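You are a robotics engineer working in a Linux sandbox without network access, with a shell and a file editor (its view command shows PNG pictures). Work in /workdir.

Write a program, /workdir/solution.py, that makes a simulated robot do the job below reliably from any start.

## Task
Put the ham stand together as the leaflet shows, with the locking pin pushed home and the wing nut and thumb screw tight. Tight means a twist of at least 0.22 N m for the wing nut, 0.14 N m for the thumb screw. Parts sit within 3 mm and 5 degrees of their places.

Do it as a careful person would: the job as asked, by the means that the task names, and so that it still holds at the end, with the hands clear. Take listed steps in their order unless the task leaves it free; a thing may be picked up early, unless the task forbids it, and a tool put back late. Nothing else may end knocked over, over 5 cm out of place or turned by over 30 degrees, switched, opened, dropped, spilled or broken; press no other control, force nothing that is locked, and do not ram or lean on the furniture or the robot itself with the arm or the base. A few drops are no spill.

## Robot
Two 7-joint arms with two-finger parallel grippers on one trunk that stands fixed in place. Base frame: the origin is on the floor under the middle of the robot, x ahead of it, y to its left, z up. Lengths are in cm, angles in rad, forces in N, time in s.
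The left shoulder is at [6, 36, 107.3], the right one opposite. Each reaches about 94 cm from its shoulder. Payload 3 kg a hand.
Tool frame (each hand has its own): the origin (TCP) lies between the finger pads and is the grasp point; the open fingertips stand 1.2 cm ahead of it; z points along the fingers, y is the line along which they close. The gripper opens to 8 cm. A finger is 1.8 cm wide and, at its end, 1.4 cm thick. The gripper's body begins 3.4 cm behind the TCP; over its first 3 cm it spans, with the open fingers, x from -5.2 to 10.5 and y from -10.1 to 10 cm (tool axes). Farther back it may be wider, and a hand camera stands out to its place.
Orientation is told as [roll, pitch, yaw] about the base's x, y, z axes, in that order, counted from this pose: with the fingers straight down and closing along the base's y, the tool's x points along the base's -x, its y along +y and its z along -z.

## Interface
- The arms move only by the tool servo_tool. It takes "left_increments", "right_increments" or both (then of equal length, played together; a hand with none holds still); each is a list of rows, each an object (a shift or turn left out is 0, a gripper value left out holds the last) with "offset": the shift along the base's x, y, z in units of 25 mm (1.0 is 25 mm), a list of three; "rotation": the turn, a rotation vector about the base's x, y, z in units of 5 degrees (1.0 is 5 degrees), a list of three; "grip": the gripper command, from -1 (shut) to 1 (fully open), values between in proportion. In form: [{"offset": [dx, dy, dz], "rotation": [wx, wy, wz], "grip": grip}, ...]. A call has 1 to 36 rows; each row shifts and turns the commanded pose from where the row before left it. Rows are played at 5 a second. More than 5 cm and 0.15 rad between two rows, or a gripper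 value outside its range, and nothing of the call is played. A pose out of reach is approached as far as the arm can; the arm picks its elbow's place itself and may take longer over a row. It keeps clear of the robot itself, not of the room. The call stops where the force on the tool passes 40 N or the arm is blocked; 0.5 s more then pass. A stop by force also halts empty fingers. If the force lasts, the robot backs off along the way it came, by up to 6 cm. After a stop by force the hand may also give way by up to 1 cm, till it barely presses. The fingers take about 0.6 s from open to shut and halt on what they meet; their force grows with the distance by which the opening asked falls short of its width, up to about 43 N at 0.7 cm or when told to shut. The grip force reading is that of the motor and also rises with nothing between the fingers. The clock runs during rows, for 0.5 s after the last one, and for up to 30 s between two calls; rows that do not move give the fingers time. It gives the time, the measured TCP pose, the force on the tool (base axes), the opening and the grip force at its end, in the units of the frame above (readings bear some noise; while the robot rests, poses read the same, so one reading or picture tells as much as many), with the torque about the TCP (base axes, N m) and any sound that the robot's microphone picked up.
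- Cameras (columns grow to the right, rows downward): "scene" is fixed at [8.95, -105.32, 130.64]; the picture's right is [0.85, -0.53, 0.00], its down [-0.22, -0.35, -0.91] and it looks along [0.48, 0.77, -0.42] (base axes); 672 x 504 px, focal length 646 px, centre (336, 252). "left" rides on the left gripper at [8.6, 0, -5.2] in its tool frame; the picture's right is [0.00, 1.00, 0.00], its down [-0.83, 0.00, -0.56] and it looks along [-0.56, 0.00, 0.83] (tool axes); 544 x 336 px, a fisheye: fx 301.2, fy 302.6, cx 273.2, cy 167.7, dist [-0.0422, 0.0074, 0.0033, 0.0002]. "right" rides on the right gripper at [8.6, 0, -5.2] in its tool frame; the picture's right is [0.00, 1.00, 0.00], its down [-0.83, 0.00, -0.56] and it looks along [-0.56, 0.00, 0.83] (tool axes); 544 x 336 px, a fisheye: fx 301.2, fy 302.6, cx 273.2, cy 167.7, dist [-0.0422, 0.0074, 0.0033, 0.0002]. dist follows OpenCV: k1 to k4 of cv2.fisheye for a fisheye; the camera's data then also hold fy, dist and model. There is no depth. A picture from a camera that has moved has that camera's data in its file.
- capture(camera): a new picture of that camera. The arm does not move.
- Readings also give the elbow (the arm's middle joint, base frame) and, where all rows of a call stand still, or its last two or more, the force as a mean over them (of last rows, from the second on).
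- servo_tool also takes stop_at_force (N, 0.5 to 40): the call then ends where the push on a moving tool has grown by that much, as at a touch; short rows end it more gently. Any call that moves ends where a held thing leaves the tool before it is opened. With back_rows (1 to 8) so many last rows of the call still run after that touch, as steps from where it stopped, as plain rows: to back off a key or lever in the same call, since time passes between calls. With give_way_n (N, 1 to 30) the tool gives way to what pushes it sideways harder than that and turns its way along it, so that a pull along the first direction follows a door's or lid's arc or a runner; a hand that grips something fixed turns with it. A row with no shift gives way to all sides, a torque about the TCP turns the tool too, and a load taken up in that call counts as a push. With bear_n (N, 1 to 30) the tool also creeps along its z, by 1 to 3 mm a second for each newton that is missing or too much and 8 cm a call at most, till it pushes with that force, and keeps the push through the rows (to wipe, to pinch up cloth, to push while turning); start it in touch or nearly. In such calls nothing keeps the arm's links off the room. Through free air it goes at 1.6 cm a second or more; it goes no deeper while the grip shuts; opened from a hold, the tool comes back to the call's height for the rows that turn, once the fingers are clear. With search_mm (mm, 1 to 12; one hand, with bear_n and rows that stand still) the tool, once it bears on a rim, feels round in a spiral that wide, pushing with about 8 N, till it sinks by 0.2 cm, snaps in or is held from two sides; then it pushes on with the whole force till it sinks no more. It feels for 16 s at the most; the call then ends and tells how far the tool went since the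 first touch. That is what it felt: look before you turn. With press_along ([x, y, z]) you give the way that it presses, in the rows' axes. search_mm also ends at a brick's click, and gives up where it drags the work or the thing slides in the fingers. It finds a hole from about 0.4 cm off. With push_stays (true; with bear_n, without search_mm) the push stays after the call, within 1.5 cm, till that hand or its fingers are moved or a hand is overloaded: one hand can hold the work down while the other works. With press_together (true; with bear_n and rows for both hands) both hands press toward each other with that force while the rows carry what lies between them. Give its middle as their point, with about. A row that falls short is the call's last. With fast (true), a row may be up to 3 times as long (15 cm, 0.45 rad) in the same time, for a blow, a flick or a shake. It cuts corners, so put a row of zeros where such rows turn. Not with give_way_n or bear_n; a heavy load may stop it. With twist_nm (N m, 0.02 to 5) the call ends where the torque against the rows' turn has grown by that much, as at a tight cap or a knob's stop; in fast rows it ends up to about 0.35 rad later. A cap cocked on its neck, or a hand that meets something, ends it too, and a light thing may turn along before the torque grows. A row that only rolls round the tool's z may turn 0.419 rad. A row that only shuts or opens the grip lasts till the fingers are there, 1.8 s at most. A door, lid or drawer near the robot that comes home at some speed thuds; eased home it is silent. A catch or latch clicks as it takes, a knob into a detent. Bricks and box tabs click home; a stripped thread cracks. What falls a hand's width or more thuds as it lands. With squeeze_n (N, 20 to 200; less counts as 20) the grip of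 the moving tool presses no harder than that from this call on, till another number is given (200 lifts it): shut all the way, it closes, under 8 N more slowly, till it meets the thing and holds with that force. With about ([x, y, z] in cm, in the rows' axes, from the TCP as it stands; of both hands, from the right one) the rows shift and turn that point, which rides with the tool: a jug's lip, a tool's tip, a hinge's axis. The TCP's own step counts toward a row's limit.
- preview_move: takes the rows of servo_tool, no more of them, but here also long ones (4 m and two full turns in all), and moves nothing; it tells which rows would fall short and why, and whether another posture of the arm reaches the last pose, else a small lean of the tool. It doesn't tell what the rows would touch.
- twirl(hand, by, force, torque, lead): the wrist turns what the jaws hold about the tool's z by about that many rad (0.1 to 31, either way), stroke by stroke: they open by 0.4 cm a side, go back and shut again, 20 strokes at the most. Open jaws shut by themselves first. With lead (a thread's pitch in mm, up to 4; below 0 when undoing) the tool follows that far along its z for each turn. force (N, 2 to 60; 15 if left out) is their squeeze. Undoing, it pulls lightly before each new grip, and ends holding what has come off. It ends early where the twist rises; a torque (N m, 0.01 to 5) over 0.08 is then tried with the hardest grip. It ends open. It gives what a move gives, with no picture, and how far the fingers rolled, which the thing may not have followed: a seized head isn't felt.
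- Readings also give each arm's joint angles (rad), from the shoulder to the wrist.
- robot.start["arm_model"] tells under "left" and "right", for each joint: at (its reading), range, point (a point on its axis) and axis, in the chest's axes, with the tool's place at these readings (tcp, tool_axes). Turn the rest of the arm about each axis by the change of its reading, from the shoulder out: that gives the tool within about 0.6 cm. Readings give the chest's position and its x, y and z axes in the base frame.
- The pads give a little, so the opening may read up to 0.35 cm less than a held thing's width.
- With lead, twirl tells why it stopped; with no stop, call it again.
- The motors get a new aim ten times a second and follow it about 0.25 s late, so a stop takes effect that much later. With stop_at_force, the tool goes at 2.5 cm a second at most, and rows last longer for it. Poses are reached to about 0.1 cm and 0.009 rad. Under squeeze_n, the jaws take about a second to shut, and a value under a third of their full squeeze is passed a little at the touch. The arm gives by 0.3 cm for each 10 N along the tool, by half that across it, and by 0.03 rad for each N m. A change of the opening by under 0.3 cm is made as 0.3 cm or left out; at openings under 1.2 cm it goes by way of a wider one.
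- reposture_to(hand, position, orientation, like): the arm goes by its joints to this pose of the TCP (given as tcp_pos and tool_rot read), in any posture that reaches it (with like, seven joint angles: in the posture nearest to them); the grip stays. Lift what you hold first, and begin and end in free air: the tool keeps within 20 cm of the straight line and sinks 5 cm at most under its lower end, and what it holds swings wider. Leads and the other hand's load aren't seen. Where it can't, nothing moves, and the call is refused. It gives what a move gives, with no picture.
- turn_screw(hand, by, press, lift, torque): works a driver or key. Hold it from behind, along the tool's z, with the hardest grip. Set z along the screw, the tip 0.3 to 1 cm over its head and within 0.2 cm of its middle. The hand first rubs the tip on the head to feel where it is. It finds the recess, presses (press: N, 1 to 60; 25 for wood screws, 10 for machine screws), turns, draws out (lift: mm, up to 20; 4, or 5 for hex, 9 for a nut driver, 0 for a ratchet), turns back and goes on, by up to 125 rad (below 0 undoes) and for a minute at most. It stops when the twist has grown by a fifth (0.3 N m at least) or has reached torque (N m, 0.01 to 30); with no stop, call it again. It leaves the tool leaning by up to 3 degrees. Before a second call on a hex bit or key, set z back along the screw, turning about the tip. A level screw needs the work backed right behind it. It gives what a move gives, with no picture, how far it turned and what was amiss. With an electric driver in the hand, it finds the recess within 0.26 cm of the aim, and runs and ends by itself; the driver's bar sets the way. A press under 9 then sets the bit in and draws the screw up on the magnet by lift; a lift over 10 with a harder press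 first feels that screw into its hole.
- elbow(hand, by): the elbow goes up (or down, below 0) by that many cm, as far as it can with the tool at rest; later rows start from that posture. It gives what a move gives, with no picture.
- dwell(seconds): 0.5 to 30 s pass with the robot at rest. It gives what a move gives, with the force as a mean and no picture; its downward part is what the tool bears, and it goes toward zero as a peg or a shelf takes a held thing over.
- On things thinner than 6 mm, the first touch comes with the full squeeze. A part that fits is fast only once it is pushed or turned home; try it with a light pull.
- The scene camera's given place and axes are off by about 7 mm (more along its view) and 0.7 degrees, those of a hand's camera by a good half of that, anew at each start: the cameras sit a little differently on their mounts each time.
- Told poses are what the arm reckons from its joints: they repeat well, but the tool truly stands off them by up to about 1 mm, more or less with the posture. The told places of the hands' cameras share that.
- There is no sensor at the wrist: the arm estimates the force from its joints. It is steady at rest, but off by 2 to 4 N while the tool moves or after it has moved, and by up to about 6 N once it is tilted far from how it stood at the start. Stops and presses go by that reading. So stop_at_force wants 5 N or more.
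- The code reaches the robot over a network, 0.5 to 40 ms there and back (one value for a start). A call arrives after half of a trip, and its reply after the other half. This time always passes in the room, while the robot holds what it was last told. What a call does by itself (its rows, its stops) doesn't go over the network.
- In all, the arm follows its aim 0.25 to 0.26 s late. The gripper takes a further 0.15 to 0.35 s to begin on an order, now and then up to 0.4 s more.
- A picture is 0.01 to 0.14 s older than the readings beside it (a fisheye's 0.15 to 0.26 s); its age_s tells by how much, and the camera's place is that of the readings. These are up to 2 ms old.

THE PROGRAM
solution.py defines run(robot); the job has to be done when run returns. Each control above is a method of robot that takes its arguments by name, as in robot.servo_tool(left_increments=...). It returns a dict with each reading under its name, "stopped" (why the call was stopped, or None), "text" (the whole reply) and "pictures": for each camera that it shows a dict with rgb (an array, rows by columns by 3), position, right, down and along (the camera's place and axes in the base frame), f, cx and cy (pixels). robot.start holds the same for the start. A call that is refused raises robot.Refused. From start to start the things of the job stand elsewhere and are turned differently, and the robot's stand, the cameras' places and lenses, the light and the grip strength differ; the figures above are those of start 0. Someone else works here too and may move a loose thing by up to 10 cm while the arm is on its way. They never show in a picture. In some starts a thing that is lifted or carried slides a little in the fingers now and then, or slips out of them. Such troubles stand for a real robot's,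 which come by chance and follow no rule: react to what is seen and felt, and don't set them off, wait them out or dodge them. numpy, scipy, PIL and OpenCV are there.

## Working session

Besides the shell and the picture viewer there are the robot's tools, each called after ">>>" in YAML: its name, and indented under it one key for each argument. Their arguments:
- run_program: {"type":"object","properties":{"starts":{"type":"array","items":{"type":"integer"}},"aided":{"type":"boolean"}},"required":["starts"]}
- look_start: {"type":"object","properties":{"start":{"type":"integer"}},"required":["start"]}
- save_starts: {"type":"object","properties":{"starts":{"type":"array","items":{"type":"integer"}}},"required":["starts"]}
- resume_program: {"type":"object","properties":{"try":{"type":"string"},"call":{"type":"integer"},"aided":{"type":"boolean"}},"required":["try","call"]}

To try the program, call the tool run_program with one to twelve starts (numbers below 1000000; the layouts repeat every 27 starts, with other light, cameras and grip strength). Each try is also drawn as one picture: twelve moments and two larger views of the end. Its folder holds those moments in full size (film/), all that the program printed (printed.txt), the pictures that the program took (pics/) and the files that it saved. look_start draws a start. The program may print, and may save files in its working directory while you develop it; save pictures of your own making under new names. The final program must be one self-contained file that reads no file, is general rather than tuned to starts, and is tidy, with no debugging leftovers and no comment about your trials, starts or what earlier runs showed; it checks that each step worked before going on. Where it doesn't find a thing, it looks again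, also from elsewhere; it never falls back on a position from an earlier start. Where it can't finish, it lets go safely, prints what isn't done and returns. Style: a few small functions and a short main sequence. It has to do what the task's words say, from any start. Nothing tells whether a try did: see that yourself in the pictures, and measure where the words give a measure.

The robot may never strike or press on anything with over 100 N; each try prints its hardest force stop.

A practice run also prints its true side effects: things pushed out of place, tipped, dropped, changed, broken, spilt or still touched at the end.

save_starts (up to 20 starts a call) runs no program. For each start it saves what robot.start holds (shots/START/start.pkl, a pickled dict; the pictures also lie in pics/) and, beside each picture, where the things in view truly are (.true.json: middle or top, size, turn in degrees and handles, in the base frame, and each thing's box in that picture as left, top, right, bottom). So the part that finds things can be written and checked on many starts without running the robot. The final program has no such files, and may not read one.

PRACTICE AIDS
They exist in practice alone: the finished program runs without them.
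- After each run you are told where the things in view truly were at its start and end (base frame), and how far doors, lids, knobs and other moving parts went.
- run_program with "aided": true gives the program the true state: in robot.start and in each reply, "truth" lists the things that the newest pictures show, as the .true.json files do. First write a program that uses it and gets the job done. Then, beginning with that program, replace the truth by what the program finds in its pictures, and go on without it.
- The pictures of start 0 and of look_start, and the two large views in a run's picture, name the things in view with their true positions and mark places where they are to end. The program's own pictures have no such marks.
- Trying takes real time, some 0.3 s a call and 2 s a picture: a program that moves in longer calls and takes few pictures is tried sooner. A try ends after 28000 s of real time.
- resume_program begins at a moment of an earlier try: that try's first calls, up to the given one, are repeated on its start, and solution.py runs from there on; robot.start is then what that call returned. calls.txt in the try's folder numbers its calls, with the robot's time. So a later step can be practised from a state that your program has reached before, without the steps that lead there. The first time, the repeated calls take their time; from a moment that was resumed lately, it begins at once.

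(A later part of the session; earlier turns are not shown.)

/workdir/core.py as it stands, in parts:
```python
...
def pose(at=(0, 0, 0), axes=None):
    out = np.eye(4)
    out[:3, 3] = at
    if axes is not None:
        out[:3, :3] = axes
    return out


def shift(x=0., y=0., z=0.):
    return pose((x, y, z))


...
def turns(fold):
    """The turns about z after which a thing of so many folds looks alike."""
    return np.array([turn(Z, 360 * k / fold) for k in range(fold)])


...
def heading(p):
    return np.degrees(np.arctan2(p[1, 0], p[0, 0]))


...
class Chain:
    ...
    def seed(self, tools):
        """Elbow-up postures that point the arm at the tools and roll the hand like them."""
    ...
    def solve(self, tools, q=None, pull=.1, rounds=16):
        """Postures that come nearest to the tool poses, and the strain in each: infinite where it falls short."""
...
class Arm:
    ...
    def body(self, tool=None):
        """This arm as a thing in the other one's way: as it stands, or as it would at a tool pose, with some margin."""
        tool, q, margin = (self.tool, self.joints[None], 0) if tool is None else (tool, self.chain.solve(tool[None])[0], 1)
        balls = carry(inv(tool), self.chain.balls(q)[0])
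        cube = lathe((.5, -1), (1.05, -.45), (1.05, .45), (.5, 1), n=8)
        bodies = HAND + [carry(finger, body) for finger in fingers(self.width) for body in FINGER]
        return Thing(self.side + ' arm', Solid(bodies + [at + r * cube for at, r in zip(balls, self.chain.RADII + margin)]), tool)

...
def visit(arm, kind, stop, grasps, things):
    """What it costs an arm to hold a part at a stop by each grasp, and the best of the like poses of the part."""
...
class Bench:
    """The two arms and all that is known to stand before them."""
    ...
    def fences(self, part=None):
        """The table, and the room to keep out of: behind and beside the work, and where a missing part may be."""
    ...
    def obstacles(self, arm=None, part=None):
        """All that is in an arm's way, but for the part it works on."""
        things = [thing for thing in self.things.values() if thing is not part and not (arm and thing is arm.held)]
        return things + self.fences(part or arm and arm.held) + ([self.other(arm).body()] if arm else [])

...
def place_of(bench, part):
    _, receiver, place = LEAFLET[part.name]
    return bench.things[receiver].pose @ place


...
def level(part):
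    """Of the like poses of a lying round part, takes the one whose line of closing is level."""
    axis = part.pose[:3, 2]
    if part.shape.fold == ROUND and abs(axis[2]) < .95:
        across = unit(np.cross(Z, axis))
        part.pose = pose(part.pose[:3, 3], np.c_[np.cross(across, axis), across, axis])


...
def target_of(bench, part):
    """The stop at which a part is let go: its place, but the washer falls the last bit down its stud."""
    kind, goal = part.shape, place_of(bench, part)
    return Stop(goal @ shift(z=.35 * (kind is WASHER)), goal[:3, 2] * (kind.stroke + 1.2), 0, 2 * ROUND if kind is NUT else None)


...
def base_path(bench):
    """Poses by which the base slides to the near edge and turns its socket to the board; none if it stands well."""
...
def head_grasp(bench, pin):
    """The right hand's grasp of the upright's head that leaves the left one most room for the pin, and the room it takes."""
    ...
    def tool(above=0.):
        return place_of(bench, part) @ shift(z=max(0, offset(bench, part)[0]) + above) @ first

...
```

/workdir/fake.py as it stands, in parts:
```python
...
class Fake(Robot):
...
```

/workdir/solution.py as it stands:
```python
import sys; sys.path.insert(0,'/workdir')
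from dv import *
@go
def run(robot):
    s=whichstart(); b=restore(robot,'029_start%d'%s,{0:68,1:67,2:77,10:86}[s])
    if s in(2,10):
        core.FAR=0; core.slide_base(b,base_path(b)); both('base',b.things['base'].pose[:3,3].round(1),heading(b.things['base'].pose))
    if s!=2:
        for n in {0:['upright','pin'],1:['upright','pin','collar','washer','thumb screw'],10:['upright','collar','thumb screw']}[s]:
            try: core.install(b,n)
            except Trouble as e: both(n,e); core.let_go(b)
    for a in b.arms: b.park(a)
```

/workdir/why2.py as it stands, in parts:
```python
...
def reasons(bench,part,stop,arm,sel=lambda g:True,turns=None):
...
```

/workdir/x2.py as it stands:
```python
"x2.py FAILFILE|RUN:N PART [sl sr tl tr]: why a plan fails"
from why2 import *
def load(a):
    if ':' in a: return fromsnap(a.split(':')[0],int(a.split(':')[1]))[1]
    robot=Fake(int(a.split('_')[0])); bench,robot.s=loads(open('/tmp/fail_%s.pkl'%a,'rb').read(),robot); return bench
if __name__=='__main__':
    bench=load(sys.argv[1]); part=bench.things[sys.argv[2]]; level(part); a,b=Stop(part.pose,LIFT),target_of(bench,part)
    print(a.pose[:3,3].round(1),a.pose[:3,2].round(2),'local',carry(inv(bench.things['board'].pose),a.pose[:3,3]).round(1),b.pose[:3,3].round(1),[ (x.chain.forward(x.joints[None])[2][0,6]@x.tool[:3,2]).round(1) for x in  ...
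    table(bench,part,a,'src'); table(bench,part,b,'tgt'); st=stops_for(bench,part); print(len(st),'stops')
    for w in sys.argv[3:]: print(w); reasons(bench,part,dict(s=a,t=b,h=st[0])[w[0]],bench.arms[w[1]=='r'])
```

```bash
cd /workdir; cat why2.py; grep -v "fit@" /tmp/w_start1/trace.txt | cut -c1-170 | head -50
```

```text
from why import *
def reasons(bench,part,stop,arm,sel=lambda g:True,turns=None):
    things=bench.obstacles(None,part); k=part.shape; rows={}
    for i,t in enumerate(things):
        if t.name=='fence': t.name='f%d'%(i-len(things)+5)
    for g in filter(sel,k.grasps):
      for j,like in enumerate(stop.pose@core.turns(stop.fold or k.fold)):
        tool=like@g.tool
        if tool[2,2]>.6: continue
        why=[]; (q,),(c,)=arm.chain.solve(tool[None])
        for lab,m in (('',tool),('b',tool@shift(z=-BACK)),('w',shift(*stop.way)@tool)):
            (q2,),(c2,)=arm.chain.solve(m[None],q,pull=0,rounds=4)
            if np.isinf(c2): why.append('IK'+lab)
            for t in things:
                r=clearance(carry(m[None],hand_points(g.width+SLACK)),[t])[0]; r2=clearance(arm.chain.balls(q2[None]),[t],arm.chain.RADII)[0] if np.isfinite(c2) else 1
                if min(r,r2)<.08: why.append('%s%s%s%.1f'%(t.name[:3],'*'*int(r2<r),lab,min(r,r2)))
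            if why: break
        key=('xyz'[np.argmax(abs(g.tool[:3,1]))],*np.round(tool[:3,2],1).tolist())
        sc=sum(1 if 'IK' in w else .1-float(w[w.rindex('-'):]) if '-' in w else .1 for w in why)
        if key not in rows or sc<rows[key][0]: rows[key]=(sc,why,(g.tool[:3,3]).round(1))
    for key,(sc,why,at) in sorted(rows.items(),key=lambda r:r[1][0])[:10]: print('   ',key,at,why)
if __name__=='__main__':
  for s in map(int,sys.argv[4:]):
    bench,part,a,b=setup(s,sys.argv[1]); print(s,part.name); reasons(bench,part,a if sys.argv[2]=='src' else b,bench.arms[sys.argv[3]=='r'])
   0    0    0 INSTALL upright
   0    0    2   pick upright right cost 2.1 w3.00 at [ 4.28  0.   19.08] z [-0.71  0.   -0.71] to [ 70. -20.  81.]
  13    0    2    held 2.92 tilt 45
  22    0    3    lowered [ 0.  -0.  -0.1] [-0.  0.  0.]
  26    0    3    inspected [0. 0. 0.]
  26    0    3 == snap 26 upright
  26    0    3 INSTALL pin
  26    0   11   pick pin left cost 10.4 w1.96 at [0.68 0.   7.18] z [-0.97  0.   -0.26] to [74.  2. 82.]
  39    0   12    held 1.88 tilt 15
  48    0   12    lowered [-0.   0.  -0.1] [-0. -0. -0.]
  52    0   16   pick pin left cost 5.2 w1.96 at [-0.68  0.    7.18] z [ 0.97  0.   -0.26] to [74.  2. 82.]
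  64    0   17    held 1.88 tilt 15
  73    0   17    lowered [-0.   0.  -0.1] [-0.  0. -0.]
  77    0   22   pick pin left cost 5.2 w1.96 at [0.68 0.   7.18] z [-0.97  0.   -0.26] to [74.  2. 82.]
  89    0   22    held 1.88 tilt 15
  98    0   23    lowered [-0.   0.  -0.1] [-0. -0. -0.]
 102    0   27   pick pin right cost 6.5 w1.96 at [0.68 0.   7.18] z [-0.97  0.   -0.26] to [74.  2. 82.]
 115    0   28    held 1.88 tilt 15
 124    0   29    lowered [ 0.  -0.  -0.1] [0. 0. 0.]
 128    0   33   pick pin right cost 6.5 w1.96 at [-0.68  0.    7.18] z [ 0.97  0.   -0.26] to [74.  2. 82.]
 140    0   34    held 1.88 tilt 15
 149    0   35    lowered [ 0.   0.  -0.1] [-0.  0.  0.]
 153    0   35 pin the pin gets no nearer to its place
 153    0   35    at run:10 install:1584 lock:1432 offer:1344 fetch:1310
 153    0   35 == snap 153 trouble
 157    0   35 INSTALL collar
 157    0   35   pick collar right cost 0.6 w2.20 at [3.05 0.   7.1 ] z [ 0.  0. -1.] to [ 70. -23. 101.]
 171    0   36    held 2.12 tilt 0
 180    0   37    lowered [ 0.   0.  -0.1] [-0.  0. -0.]
 184    0   37    inspected [0. 0. 0.]
 184    0   37 == snap 184 collar
 184    0   37 INSTALL washer
 184    0   39   pick washer right cost 4.0 w2.45 at [0.   0.   1.05] z [ 0.  0. -1.] to [ 70. -20. 102.]
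 196    0   40    held 2.37 tilt 1
 205    0   41    lowered [ 0.   0.  -0.1] [-0.  0.  0.]
 209    0   41    inspected [-0.  0.  0.]
 209    0   41 == snap 209 washer
 209    0   41 INSTALL thumb screw
 209    0   41   pick thumb screw right cost 0.7 w2.90 at [0.   0.   3.95] z [ 0.  0. -1.] to [ 70. -26. 107.]
 221    0   42    held 2.82 tilt 1
 237    0   43    bear right 6  [ 0.   0.  -0.5] [-0.  0. -0.] [[0.0, 0.0, 0.0]] [2.1 0.  0. ]
 239    0   43    thread None [2.9 0.  0. ] [0.0, 0.0, 0.0]
 248    0   43    bear right 6  [ 0.   0.  -0.5] [-0.  0. -0.] [[0.0, 0.0, 0.0]] [2.1 0.  0. ]
 250    0   43    thread None [2.9 0.  0. ] [0.0, 0.0, 0.0]
 259    0   43    bear right 6  [ 0.   0.  -0.5] [-0.  0. -0.] [[0.0, 0.0, 0.0]] [2.1 0.  0. ]
 261    0   43    thread None [2.9 0.  0. ] [0.0, 0.0, 0.0]
 270    0   44    bear right 6  [ 0.   0.  -0.5] [-0.  0. -0.] [[0.0, 0.0, 0.0]] [2.1 0.  0. ]
 272    0   44    thread None [2.9 0.  0. ] [0.0, 0.0, 0.0]
 272    0   44 thumb screw the thumb screw does not take
 272    0   44    at run:10 install:1584 drive_in:1533
```

```bash
cd /workdir; cat > x7.py <<'E'
"pin: costs by tilt"
from x2 import *
import warnings; warnings.simplefilter('ignore')
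for s in sys.argv[1:]:
    robot=Fake(int(s)); bench=Bench(robot); seed(bench,int(s)); bench.fences()
    if os.environ.get('SLIDE'):
        core.FAR=0; bench.things['base'].pose=base_path(bench)[-1]
    for n in list(LEAFLET)[:5]: bench.things[n].pose=place_of(bench,bench.things[n])
    pin=bench.things['pin']; level(pin); g,keep=head_grasp(bench,pin)
    print(s,'base',bench.things['base'].pose[:3,3].round(1),round(heading(bench.things['base'].pose)),'pin',pin.pose[:3,3].round(1),pin.pose[:3,2].round(2),'head z',(bench.things['upright'].pose@g.tool)[:3,2].round(2),g.tool[:3,3].round(1))
    th=bench.obstacles(None,pin); arm=bench.arms[0]; t=target_of(bench,pin)
    A=visit(arm,PIN,Stop(pin.pose,LIFT),PIN.grasps,th)[0]; B=visit(arm,PIN,t,PIN.grasps,th)[0]; C=visit(arm,PIN,t._replace(keep_out=keep),PIN.grasps,th)[0]
    for g,a,b,c in zip(PIN.grasps,A,B,C):
        if np.isfinite(b) and g.cost<1: print('  z',g.tool[:3,2].round(2),'x',g.tool[:3,0].round(1),'c%.1f'%g.cost,'src %.1f tgt %.1f ghost %.1f'%(a,b,c))
E
export OMP_NUM_THREADS=1; python x7.py 1 & python x7.py 0 > /tmp/o0; wait; cat /tmp/o0
```

```text
1 base [ 69.8 -33.8  80. ] -92 pin [65.4  2.  83.2] [-1. -0.  0.] head z [ 0.01  0.26 -0.97] [ 1.1  0.  19.2]
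  z [-0.71  0.   -0.71] x [-0.7  0.   0.7] c0.3 src inf tgt 1.9 ghost 4.9
  z [-0.71  0.   -0.71] x [-0.7  0.   0.7] c1.0 src inf tgt 2.6 ghost 5.6
  z [-0.87  0.   -0.5 ] x [-0.5  0.   0.9] c0.3 src 10.4 tgt 0.9 ghost inf
  z [-0.87  0.   -0.5 ] x [-0.5  0.   0.9] c1.0 src 9.6 tgt 1.6 ghost inf
  z [ 0.71  0.   -0.71] x [-0.7  0.  -0.7] c1.0 src 30.9 tgt 6.9 ghost 6.9
  z [ 0.5   0.   -0.87] x [-0.9  0.  -0.5] c0.3 src inf tgt 2.4 ghost 5.4
  z [ 0.5   0.   -0.87] x [-0.9  0.  -0.5] c1.0 src inf tgt 3.1 ghost 6.8
  z [ 0.26  0.   -0.97] x [-1.   0.  -0.3] c0.3 src inf tgt 2.5 ghost 5.5
  z [ 0.26  0.   -0.97] x [-1.   0.  -0.3] c1.0 src inf tgt 3.2 ghost 6.2
0 base [ 63.9 -13.6  80. ] -86 pin [65.4 22.  83.2] [-1. -0.  0.] head z [-0.02  0.26 -0.97] [ 1.1  0.  19.2]
  z [-0.71  0.   -0.71] x [-0.7  0.   0.7] c1.0 src inf tgt 7.2 ghost 7.2
  z [-0.87  0.   -0.5 ] x [-0.5  0.   0.9] c0.3 src 11.8 tgt 2.3 ghost inf
  z [-0.87  0.   -0.5 ] x [-0.5  0.   0.9] c1.0 src 10.9 tgt 2.9 ghost inf
  z [ 0.71  0.   -0.71] x [-0.7  0.  -0.7] c1.0 src inf tgt 7.1 ghost 7.1
  z [ 0.5   0.   -0.87] x [-0.9  0.  -0.5] c0.3 src inf tgt 3.1 ghost 6.1
  z [ 0.5   0.   -0.87] x [-0.9  0.  -0.5] c1.0 src inf tgt 3.7 ghost 7.5
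  z [ 0.26  0.   -0.97] x [-1.   0.  -0.3] c0.3 src inf tgt 3.5 ghost 6.5
  z [ 0.26  0.   -0.97] x [-1.   0.  -0.3] c1.0 src inf tgt 4.2 ghost 7.2
```

```bash
cd /workdir; cat > x8.py <<'E'
from x2 import *
import warnings; warnings.simplefilter('ignore')
s=sys.argv[1]
robot=Fake(int(s)); bench=Bench(robot); seed(bench,int(s)); bench.fences()
for n in list(LEAFLET)[:5]: bench.things[n].pose=place_of(bench,bench.things[n])
pin=bench.things['pin']; level(pin)
arm=bench.arms[0]
reasons(bench,pin,Stop(pin.pose,LIFT),arm,lambda g:-.9<g.tool[2,2]<-.4)
print(arm.chain.low,arm.chain.high,robot.start['arm_model']['left']['range'])
for g in PIN.grasps:
  for like in turns(2):
    t=pin.pose@like@g.tool
    if t[2,2]<-.6 and g.cost<.5 and t[0,2]>0:
        q,c=arm.chain.solve(t[None]); print(t[:3,2].round(2),t[:3,0].round(1),q.round(2),c)
E
export OMP_NUM_THREADS=1; python x8.py 1
```

```text
    ('y', 0.7, 0.0, -0.7) [-0.5  0.   7.5] []
    ('y', 0.5, 0.0, -0.9) [0.3 0.  7.2] []
    ('y', 0.5, 0.4, -0.7) [-0.6  0.   7.3] ['boa-0.4']
    ('y', 0.9, 0.0, -0.5) [-0.2  0.   7.3] ['IK', 'boa-0.1']
    ('y', 0.7, 0.4, -0.6) [-0.7  0.   7.7] ['boa-0.7', 'f0-0.4']
    ('y', 0.5, -0.4, -0.8) [0.8 0.  7.5] ['IK', 'boa-0.5']
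    ('y', 0.9, 0.3, -0.4) [-0.5  0.   7.8] ['boa-0.6', 'f0-1.4']
    ('y', 0.7, -0.4, -0.6) [-0.7  0.   7.7] ['IK', 'boa-0.6', 'f0-0.4']
    ('y', 0.9, -0.3, -0.4) [-0.4  0.   7.6] ['IK', 'boa-0.5', 'f0-1.5']
    ('y', 0.5, 0.7, -0.4) [0.8 0.  7.5] ['boa-0.6', 'f0-4.2']
[-2.662 -1.628 -1.362  0.655 -1.962  0.324 -3.528] [2.662 1.628 1.362 2.887 1.962 2.974 1.957] [[-2.86234, 2.86234], [-1.72788, 1.72788], [-2.86234, 2.86234], [0.10472, 3.03687], [-2.86234, 2.86234], [-0.57596, 3.12414], [-3.64774, 2.07694]]
[ 0.71  0.   -0.71] [-0.7  0.  -0.7] [[-0.29  0.8   0.97  2.1  -1.96  0.89  1.96]] [inf]
[ 0.5   0.   -0.87] [-0.9  0.  -0.5] [[ 0.4   0.53  0.14  2.07 -1.33  0.32  1.75]] [1.756]
[ 0.26  0.   -0.97] [-1.  -0.  -0.3] [[ 0.71  0.52 -0.13  2.09 -0.25  0.33  0.83]] [0.976]
[ 0.26  0.   -0.97] [1.  0.  0.3] [[ 0.71  0.52 -0.13  2.09 -0.25  0.33 -2.31]] [0.98]
[ 0.5   0.   -0.87] [0.9 0.  0.5] [[ 0.4   0.53  0.14  2.07 -1.33  0.32 -1.39]] [1.536]
[ 0.71  0.   -0.71] [0.7 0.  0.7] [[ 0.78  0.53 -0.21  2.05 -1.85  0.34 -0.75]] [2.487]
```

```bash
cd /workdir; grep -il "pin" runs/*/printed.txt | head -30
```

```text
runs/004_start0/printed.txt
runs/013_start10/printed.txt
runs/015_start37/printed.txt
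runs/016_start37/printed.txt
runs/017_start37/printed.txt
runs/018_start37/printed.txt
runs/029_start1/printed.txt
runs/029_start10/printed.txt
runs/029_start2/printed.txt
```

```bash
cd /workdir; cut -c1-220 runs/017_start37/printed.txt | head -50; cut -c1-220 runs/018_start37/printed.txt | head -30; cat runs/017_start37/solution.py | head -60
```

```text
(np.float64(0.02449489742783588), np.float64(0.0))
 pick pin right [0.39] [-0.22  0.    0.02 -0.   -0.   -0.  ]
 held None 1.89 [0.31] [ 0.062 -0.044 -0.008  0.002  0.003  0.012]
 hover [0.29 0.44] [ 0.025 -0.002 -0.     0.     0.002  0.   ] [ 0.213 -0.042  0.009 -0.002 -0.001 -0.015]
 hover [0.31 0.46] [ 0.015  0.001 -0.    -0.     0.001 -0.   ] [ 0.116  0.074 -0.001 -0.    -0.     0.005]
 hold 0.3522876350515227 [ 0.  0. -1.]
[0.432] [-0.085 -0.026 -0.     0.     0.006  0.001]
 pressed 3.0 [-1.1  0.6 -0.5] [-5.7  3.3 24.7] [ 0.01   0.    -0.01  -0.003 -0.005 -0.002]
 over [-0.06 -0.01  5.7  -0.11  0.2   0.19] [-7.  -4.   2.3]
5.25 [-0.06 -0.01  5.33  0.    0.32  0.19] [-10.5  -5.4   2.9] [-4.8  3.3 24.4] [ 72.96  -0.44 100.17]
4.80 [-0.09  0.02  4.93  0.    0.32  0.19] [-13.5  -5.4   1.3] [-4.5  3.3 24. ] [ 72.96  -0.44 100.17]
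4.35 [-0.09  0.03  4.54  0.    0.32  0.19] [-14.3  -5.3   2.2] [-4.3  3.  24.3] [ 72.97  -0.44 100.17]
3.90 [-0.11  0.01  4.09 -0.05  0.32  0.29] [-11.9  -7.5   2.5] [-4.3  3.2 24. ] [ 72.97  -0.44 100.16]
3.45 [-0.1  -0.01  3.65 -0.17  0.32  0.29] [-11.4  -6.5   1.8] [-4.1  3.2 23.7] [ 72.97  -0.44 100.16]
3.00 [-0.08  0.    3.14  0.06  0.31  0.29] [-12.   -6.7   1. ] [-4.3  3.3 24.4] [ 72.98  -0.44 100.16]
2.55 [-0.09 -0.05  2.65 -0.05  0.32  0.29] [-11.9  -6.2   2.6] [-3.7  3.3 23. ] [ 72.98  -0.44 100.16]
2.10 [-0.11 -0.06  2.22 -0.11  0.31  0.39] [-12.3  -7.2   2. ] [-3.6  3.3 23.6] [ 72.99  -0.44 100.16]
1.65 [-0.12 -0.04  1.8  -0.05  0.32  0.29] [-15.4  -8.4   1.6] [-3.5  3.1 24.3] [ 72.99  -0.44 100.15]
1.20 [-0.13 -0.05  1.4   0.    0.43  0.39] [-12.7  -9.1   3.2] [-2.6  3.1 22.7] [ 73.    -0.45 100.16]
0.75 [-0.09 -0.03  1.17  0.06  0.2   0.29] [-12.9  -8.3   1.7] [-3.1  3.  24.3] [ 73.    -0.45 100.16]
0.30 [-0.09 -0.03  1.15  0.06  0.2   0.29] [-12.3  -8.3   1.8] [-3.7  4.5 24.6] [ 73.01  -0.45 100.15]
-0.15 [-0.09 -0.03  1.13  0.06  0.2   0.29] [-11.6  -8.    1.4] [-3.2  4.5 24.2] [ 73.01  -0.45 100.15]
-0.60 [-0.1  -0.02  1.11  0.06  0.2   0.29] [-11.2  -7.9   1.5] [-3.1  4.5 23.3] [ 73.01  -0.45 100.15]
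1.9
 after pin [0.169] [-0.03 -0.09  0.03 -0.21  0.    0.01]
== snap 117 pin
[0.234 0.392] [-0.01  0.   -0.26 -0.19 -0.45 90.22]
real 182s
left [ 72.98  -0.44 100.15] [ 0.585  0.796 -0.147  1.066  0.106  1.281 -1.129] [-2.662 -1.628 -1.362  0.655 -1.962  0.324 -3.528] [2.662 1.628 1.362 2.887 1.962 2.974 1.957]
right [67.29 -1.32 85.41] [ 0.529  0.648 -0.04   1.834 -0.911  0.304  1.342] [-2.662 -1.628 -1.362  0.655 -1.962  0.324 -3.528] [2.662 1.628 1.362 2.887 1.962 2.974 1.957]
[-0.439]
[[ 8.  13.1 18.4 11.2 10.7 13.5 19.7 26.8 30.7]
 [ 7.7 12.2 16.9  8.9  7.8  9.9 16.  23.3 27.6]
 [ 7.8 11.1 14.8  5.9  4.   4.5 10.6 18.  23. ]
 [10.4 14.3 18.4 11.7  7.9 10.6 18.1 25.5 30. ]
 [17.1 20.9 25.  17.1 13.7 14.3 19.6 25.6 28. ]
 [18.2 20.8 23.5 15.8 10.9 10.  15.2 21.  24.1]
 [20.  21.  22.  15.5  9.3  7.4 12.7 18.4 23.3]
 [25.5 25.5 25.  19.7 13.5 10.6 14.6 19.2 24.5]
 [37.1 37.  36.3 31.1 25.  21.3 23.1 25.3 27.9]]
clock: 183.8
left_tcp_pos: [72.98, -0.44, 100.15]
left_tool_rot: [0.007, 0.0, -1.583]
left_contact_force: [-3.1, 3.0, 24.3]
left_mean force: [-2.82, 3.09, 23.5]
left_still pressing with: 25
left_wrist_torque: [0.25, 0.23, -0.24]
left_grip_width: 3.0
left_finger_force: 33.3
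left_joint angles: [0.585, 0.796, -0.147, 1.066, 0.106, 1.281, -1.129]
left_elbow: [30.19, 21.4, 123.6]
right_tcp_pos: [67.29, -1.32, 85.41]
right_tool_rot: [-0.012, -0.536, -0.005]
right_contact_force: [-12.9, -8.3, 1.7]
right_mean force: [-13.21, -8.42, 1.73]
right_wrist_torque: [0.12, 0.02, -0.19]
right_grip_width: 1.9
right_finger_force: 32.7
import sys; sys.path.insert(0,'/workdir')
from exp import *
@main
def run(robot):
    bench=unsnap(robot,'016',58); CUR['bench']=bench; T=bench.things
    print(apart(bench.arms[0].tool,read_pose(robot.start,'left')))
    for a in bench.arms: a.note(robot.start)
    arm,goal=bring(bench,'pin'); part=arm.held; o=bench.other(arm)
    bench.look(o,carry(goal,(0,0,6)),20); hold_down(bench,o); View(o)
    at=lambda z:goal@shift(z=z)@inv(arm.hold)
    settle(arm,at(5.7)); print(' over',rel(goal,part),arm.force); z=5.7
    while z>-.6:
        z-=.45; r=arm.play([dict(offset=list(-goal[:3,2]*.15/2.5))]*3+[{}]*3); o.note(r); print('%.2f'%z,rel(goal,part),arm.force,o.force,o.tool[:3,3])
        if r['stopped']: break
    View(o); View(arm); print(arm.width)
    done(bench,arm,goal); o.grip(5); o.move(o.tool@shift(z=-5)); bench.park(arm)
    print(bench.measure({part:spread(.3,2),T['base']:on_top(0)},[bench.look(o,part.middle,18)]),rel(T['base'].pose@LEAFLET['pin'][2],part))
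```

```bash
cd /workdir; cat > x7.py <<'E'
"pin: costs by helper's tilt"
from x2 import *
import warnings; warnings.simplefilter('ignore')
for s in sys.argv[1:]:
    robot=Fake(int(s)); bench=Bench(robot); seed(bench,int(s)); bench.fences()
    if os.environ.get('SLIDE'):
        core.FAR=0; bench.things['base'].pose=base_path(bench)[-1]
    for n in list(LEAFLET)[:5]: bench.things[n].pose=place_of(bench,bench.things[n])
    pin=bench.things['pin']; level(pin); up=bench.things['upright']
    print(s,'base',bench.things['base'].pose[:3,3].round(1),round(heading(bench.things['base'].pose)),'pin',pin.pose[:3,3].round(1))
    th=bench.obstacles(None,pin); arm,helper=bench.arms; t=target_of(bench,pin)
    A=visit(arm,PIN,Stop(pin.pose,LIFT),PIN.grasps,th)[0]
    print('  src',{round(np.degrees(np.arcsin(-g.tool[2,2]))):round(a,1) for g,a in sorted(zip(PIN.grasps,A),key=lambda x:-x[1]) if a<99})
    G=[g for g in UPRIGHT.grasps if g.tool[2,3]>17 and g.cost<.5]
    H=visit(helper,UPRIGHT,Stop(up.pose,Z),G,bench.obstacles(None,up))[0]
    for g,h in zip(G,H):
        if h<8:
            C=visit(arm,PIN,t._replace(keep_out=[helper.body(up.pose@g.tool)]),PIN.grasps,th)[0]
            print('  x%.0f z'%(g.tool@shift(z=.4))[0,3],g.tool[:3,2].round(2),'x',g.tool[:3,0].round(1),'h%.1f'%h,{round(np.degrees(np.arcsin(-g.tool[2,2]))):round(a,1).item() for g,a in sorted(zip(PIN.grasps,C),key=lambda x:-x[1]) if a<99 and g.tool[2,2]>-.8})
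E
export OMP_NUM_THREADS=1; python x7.py 1 > /tmp/o1 & python x7.py 0 > /tmp/o0; wait; cat /tmp/o1 /tmp/o0
```

```text
1 base [ 69.8 -33.8  80. ] -92 pin [65.4  2.  83.2]
  src {45: np.float64(21.9), -30: np.float64(2.1), -15: np.float64(3.3), 30: np.float64(6.4), 0: np.float64(3.9), 15: np.float64(4.3)}
  x1 z [ 0.  0. -1.] x [-1.  0.  0.] h0.8 {45: 4.9}
  x1 z [-0.26  0.   -0.97] x [-1.   0.   0.3] h0.4 {45: 4.9}
  x1 z [-0.5   0.   -0.87] x [-0.9  0.   0.5] h0.6 {45: 4.9}
  x1 z [ 0.87  0.   -0.5 ] x [-0.5  0.  -0.9] h2.3 {}
  x1 z [ 0.71  0.   -0.71] x [-0.7  0.  -0.7] h2.0 {}
  x1 z [ 0.5   0.   -0.87] x [-0.9  0.  -0.5] h1.6 {45: 8.0}
  x1 z [ 0.26  0.   -0.97] x [-1.   0.  -0.3] h1.4 {45: 5.8}
  x1 z [ 0.  0. -1.] x [1. 0. 0.] h0.3 {45: 4.9}
  x1 z [-0.26  0.   -0.97] x [ 1.   0.  -0.3] h0.4 {45: 4.9}
  x1 z [-0.5   0.   -0.87] x [ 0.9  0.  -0.5] h0.6 {45: 4.9}
  x1 z [-0.71  0.   -0.71] x [ 0.7  0.  -0.7] h1.0 {45: 5.3}
  x1 z [1. 0. 0.] x [-0.  0.  1.] h2.3 {}
  x1 z [ 0.97  0.   -0.26] x [0.3 0.  1. ] h1.7 {}
  x1 z [ 0.87  0.   -0.5 ] x [0.5 0.  0.9] h1.3 {45: 8.0}
  x1 z [ 0.71  0.   -0.71] x [0.7 0.  0.7] h0.9 {45: 8.0}
  x1 z [ 0.5   0.   -0.87] x [0.9 0.  0.5] h0.6 {45: 8.0}
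  x1 z [ 0.26  0.   -0.97] x [1.  0.  0.3] h0.4 {45: 5.8}
  x-1 z [ 0.  0. -1.] x [-1.  0.  0.] h0.9 {45: 4.9}
  x-1 z [-0.26  0.   -0.97] x [-1.   0.   0.3] h0.5 {45: 5.8}
  x-1 z [-0.5   0.   -0.87] x [-0.9  0.   0.5] h0.6 {45: 6.9}
  x-1 z [ 0.87  0.   -0.5 ] x [-0.5  0.  -0.9] h2.3 {}
  x-1 z [ 0.71  0.   -0.71] x [-0.7  0.  -0.7] h2.0 {}
  x-1 z [ 0.5   0.   -0.87] x [-0.9  0.  -0.5] h1.6 {45: 4.9}
  x-1 z [ 0.26  0.   -0.97] x [-1.   0.  -0.3] h1.4 {45: 4.9}
  x-1 z [ 0.  0. -1.] x [1. 0. 0.] h0.3 {45: 4.9}
  x-1 z [-0.26  0.   -0.97] x [ 1.   0.  -0.3] h0.4 {45: 5.8}
  x-1 z [-0.5   0.   -0.87] x [ 0.9  0.  -0.5] h0.6 {45: 6.9}
  x-1 z [-0.71  0.   -0.71] x [ 0.7  0.  -0.7] h1.0 {45: 9.9}
  x-1 z [1. 0. 0.] x [-0.  0.  1.] h2.7 {}
  x-1 z [ 0.97  0.   -0.26] x [0.3 0.  1. ] h1.8 {}
  x-1 z [ 0.87  0.   -0.5 ] x [0.5 0.  0.9] h1.3 {45: 8.0}
  x-1 z [ 0.71  0.   -0.71] x [0.7 0.  0.7] h0.9 {45: 5.3}
  x-1 z [ 0.5   0.   -0.87] x [0.9 0.  0.5] h0.6 {45: 4.9}
  x-1 z [ 0.26  0.   -0.97] x [1.  0.  0.3] h0.4 {45: 4.9}
  x4 z [ 0.  0. -1.] x [-1.  0.  0.] h0.6 {45: 4.9}
  x4 z [-0.26  0.   -0.97] x [-1.   0.   0.3] h0.4 {45: 1.9}
  x4 z [-0.5   0.   -0.87] x [-0.9  0.   0.5] h0.6 {45: 1.9}
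  x4 z [-0.71  0.   -0.71] x [-0.7  0.   0.7] h1.0 {45: 4.9}
  x4 z [-0.87  0.   -0.5 ] x [-0.5  0.   0.9] h1.4 {30: 22.8, 45: 4.9}
  x4 z [ 0.71  0.   -0.71] x [-0.7  0.  -0.7] h2.0 {45: 8.0}
  x4 z [ 0.26  0.   -0.97] x [-1.   0.  -0.3] h1.4 {45: 6.9}
  x4 z [ 0.  0. -1.] x [1. 0. 0.] h0.3 {45: 4.9}
  x4 z [-0.26  0.   -0.97] x [ 1.   0.  -0.3] h0.4 {45: 1.9}
  x4 z [-0.5   0.   -0.87] x [ 0.9  0.  -0.5] h0.6 {45: 1.9}
  x4 z [-0.71  0.   -0.71] x [ 0.7  0.  -0.7] h1.0 {45: 4.9}
  x4 z [-0.87  0.   -0.5 ] x [ 0.5  0.  -0.9] h1.4 {30: 22.8, 45: 4.9}
  x4 z [ 0.26  0.   -0.97] x [1.  0.  0.3] h0.4 {45: 6.9}
0 base [ 63.9 -13.6  80. ] -86 pin [65.4 22.  83.2]
  src {-30: np.float64(2.0), -15: np.float64(3.3), 30: np.float64(7.6), 0: np.float64(4.1), 15: np.float64(4.8)}
  x1 z [ 0.  0. -1.] x [-1.  0.  0.] h1.4 {45: 8.2}
  x1 z [-0.26  0.   -0.97] x [-1.   0.   0.3] h0.9 {45: 5.2}
  x1 z [-0.5   0.   -0.87] x [-0.9  0.   0.5] h0.6 {}
  x1 z [ 0.5   0.   -0.87] x [-0.9  0.  -0.5] h1.8 {}
  x1 z [ 0.26  0.   -0.97] x [-1.   0.  -0.3] h1.6 {}
  x1 z [ 0.  0. -1.] x [1. 0. 0.] h0.3 {45: 8.2}
  x1 z [-0.26  0.   -0.97] x [ 1.   0.  -0.3] h0.4 {45: 5.2}
  x1 z [-0.5   0.   -0.87] x [ 0.9  0.  -0.5] h0.6 {}
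  x1 z [-0.71  0.   -0.71] x [ 0.7  0.  -0.7] h1.0 {}
  x1 z [ 0.71  0.   -0.71] x [0.7 0.  0.7] h1.0 {}
  x1 z [ 0.5   0.   -0.87] x [0.9 0.  0.5] h0.6 {}
  x1 z [ 0.26  0.   -0.97] x [1.  0.  0.3] h0.4 {45: 8.2}
  x-1 z [ 0.  0. -1.] x [-1.  0.  0.] h1.4 {45: 8.2}
  x-1 z [-0.26  0.   -0.97] x [-1.   0.   0.3] h1.0 {30: 6.3, 45: 8.2}
  x-1 z [-0.5   0.   -0.87] x [-0.9  0.   0.5] h0.6 {45: 7.1}
  x-1 z [ 0.5   0.   -0.87] x [-0.9  0.  -0.5] h1.8 {}
  x-1 z [ 0.26  0.   -0.97] x [-1.   0.  -0.3] h1.6 {}
  x-1 z [ 0.  0. -1.] x [1. 0. 0.] h0.3 {30: 25.3, 45: 8.2}
  x-1 z [-0.26  0.   -0.97] x [ 1.   0.  -0.3] h0.4 {30: 6.3, 45: 8.2}
  x-1 z [-0.5   0.   -0.87] x [ 0.9  0.  -0.5] h0.6 {45: 7.1}
  x-1 z [-0.71  0.   -0.71] x [ 0.7  0.  -0.7] h1.0 {45: 10.1}
  x-1 z [ 0.71  0.   -0.71] x [0.7 0.  0.7] h1.7 {}
  x-1 z [ 0.5   0.   -0.87] x [0.9 0.  0.5] h0.6 {}
  x-1 z [ 0.26  0.   -0.97] x [1.  0.  0.3] h0.4 {}
  x4 z [ 0.  0. -1.] x [-1.  0.  0.] h1.3 {45: 5.3}
  x4 z [-0.26  0.   -0.97] x [-1.   0.   0.3] h0.8 {45: 8.2}
  x4 z [-0.5   0.   -0.87] x [-0.9  0.   0.5] h0.6 {45: 8.2}
  x4 z [-0.71  0.   -0.71] x [-0.7  0.   0.7] h1.0 {}
  x4 z [-0.87  0.   -0.5 ] x [-0.5  0.   0.9] h1.5 {30: 24.2}
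  x4 z [ 0.71  0.   -0.71] x [-0.7  0.  -0.7] h2.0 {}
  x4 z [ 0.26  0.   -0.97] x [-1.   0.  -0.3] h1.5 {}
  x4 z [ 0.  0. -1.] x [1. 0. 0.] h0.3 {45: 5.3}
  x4 z [-0.26  0.   -0.97] x [ 1.   0.  -0.3] h0.4 {45: 8.2}
  x4 z [-0.5   0.   -0.87] x [ 0.9  0.  -0.5] h0.6 {45: 8.2}
  x4 z [-0.71  0.   -0.71] x [ 0.7  0.  -0.7] h1.0 {}
  x4 z [-0.87  0.   -0.5 ] x [ 0.5  0.  -0.9] h1.5 {30: 24.2}
  x4 z [ 0.26  0.   -0.97] x [1.  0.  0.3] h0.4 {45: 7.2}
```

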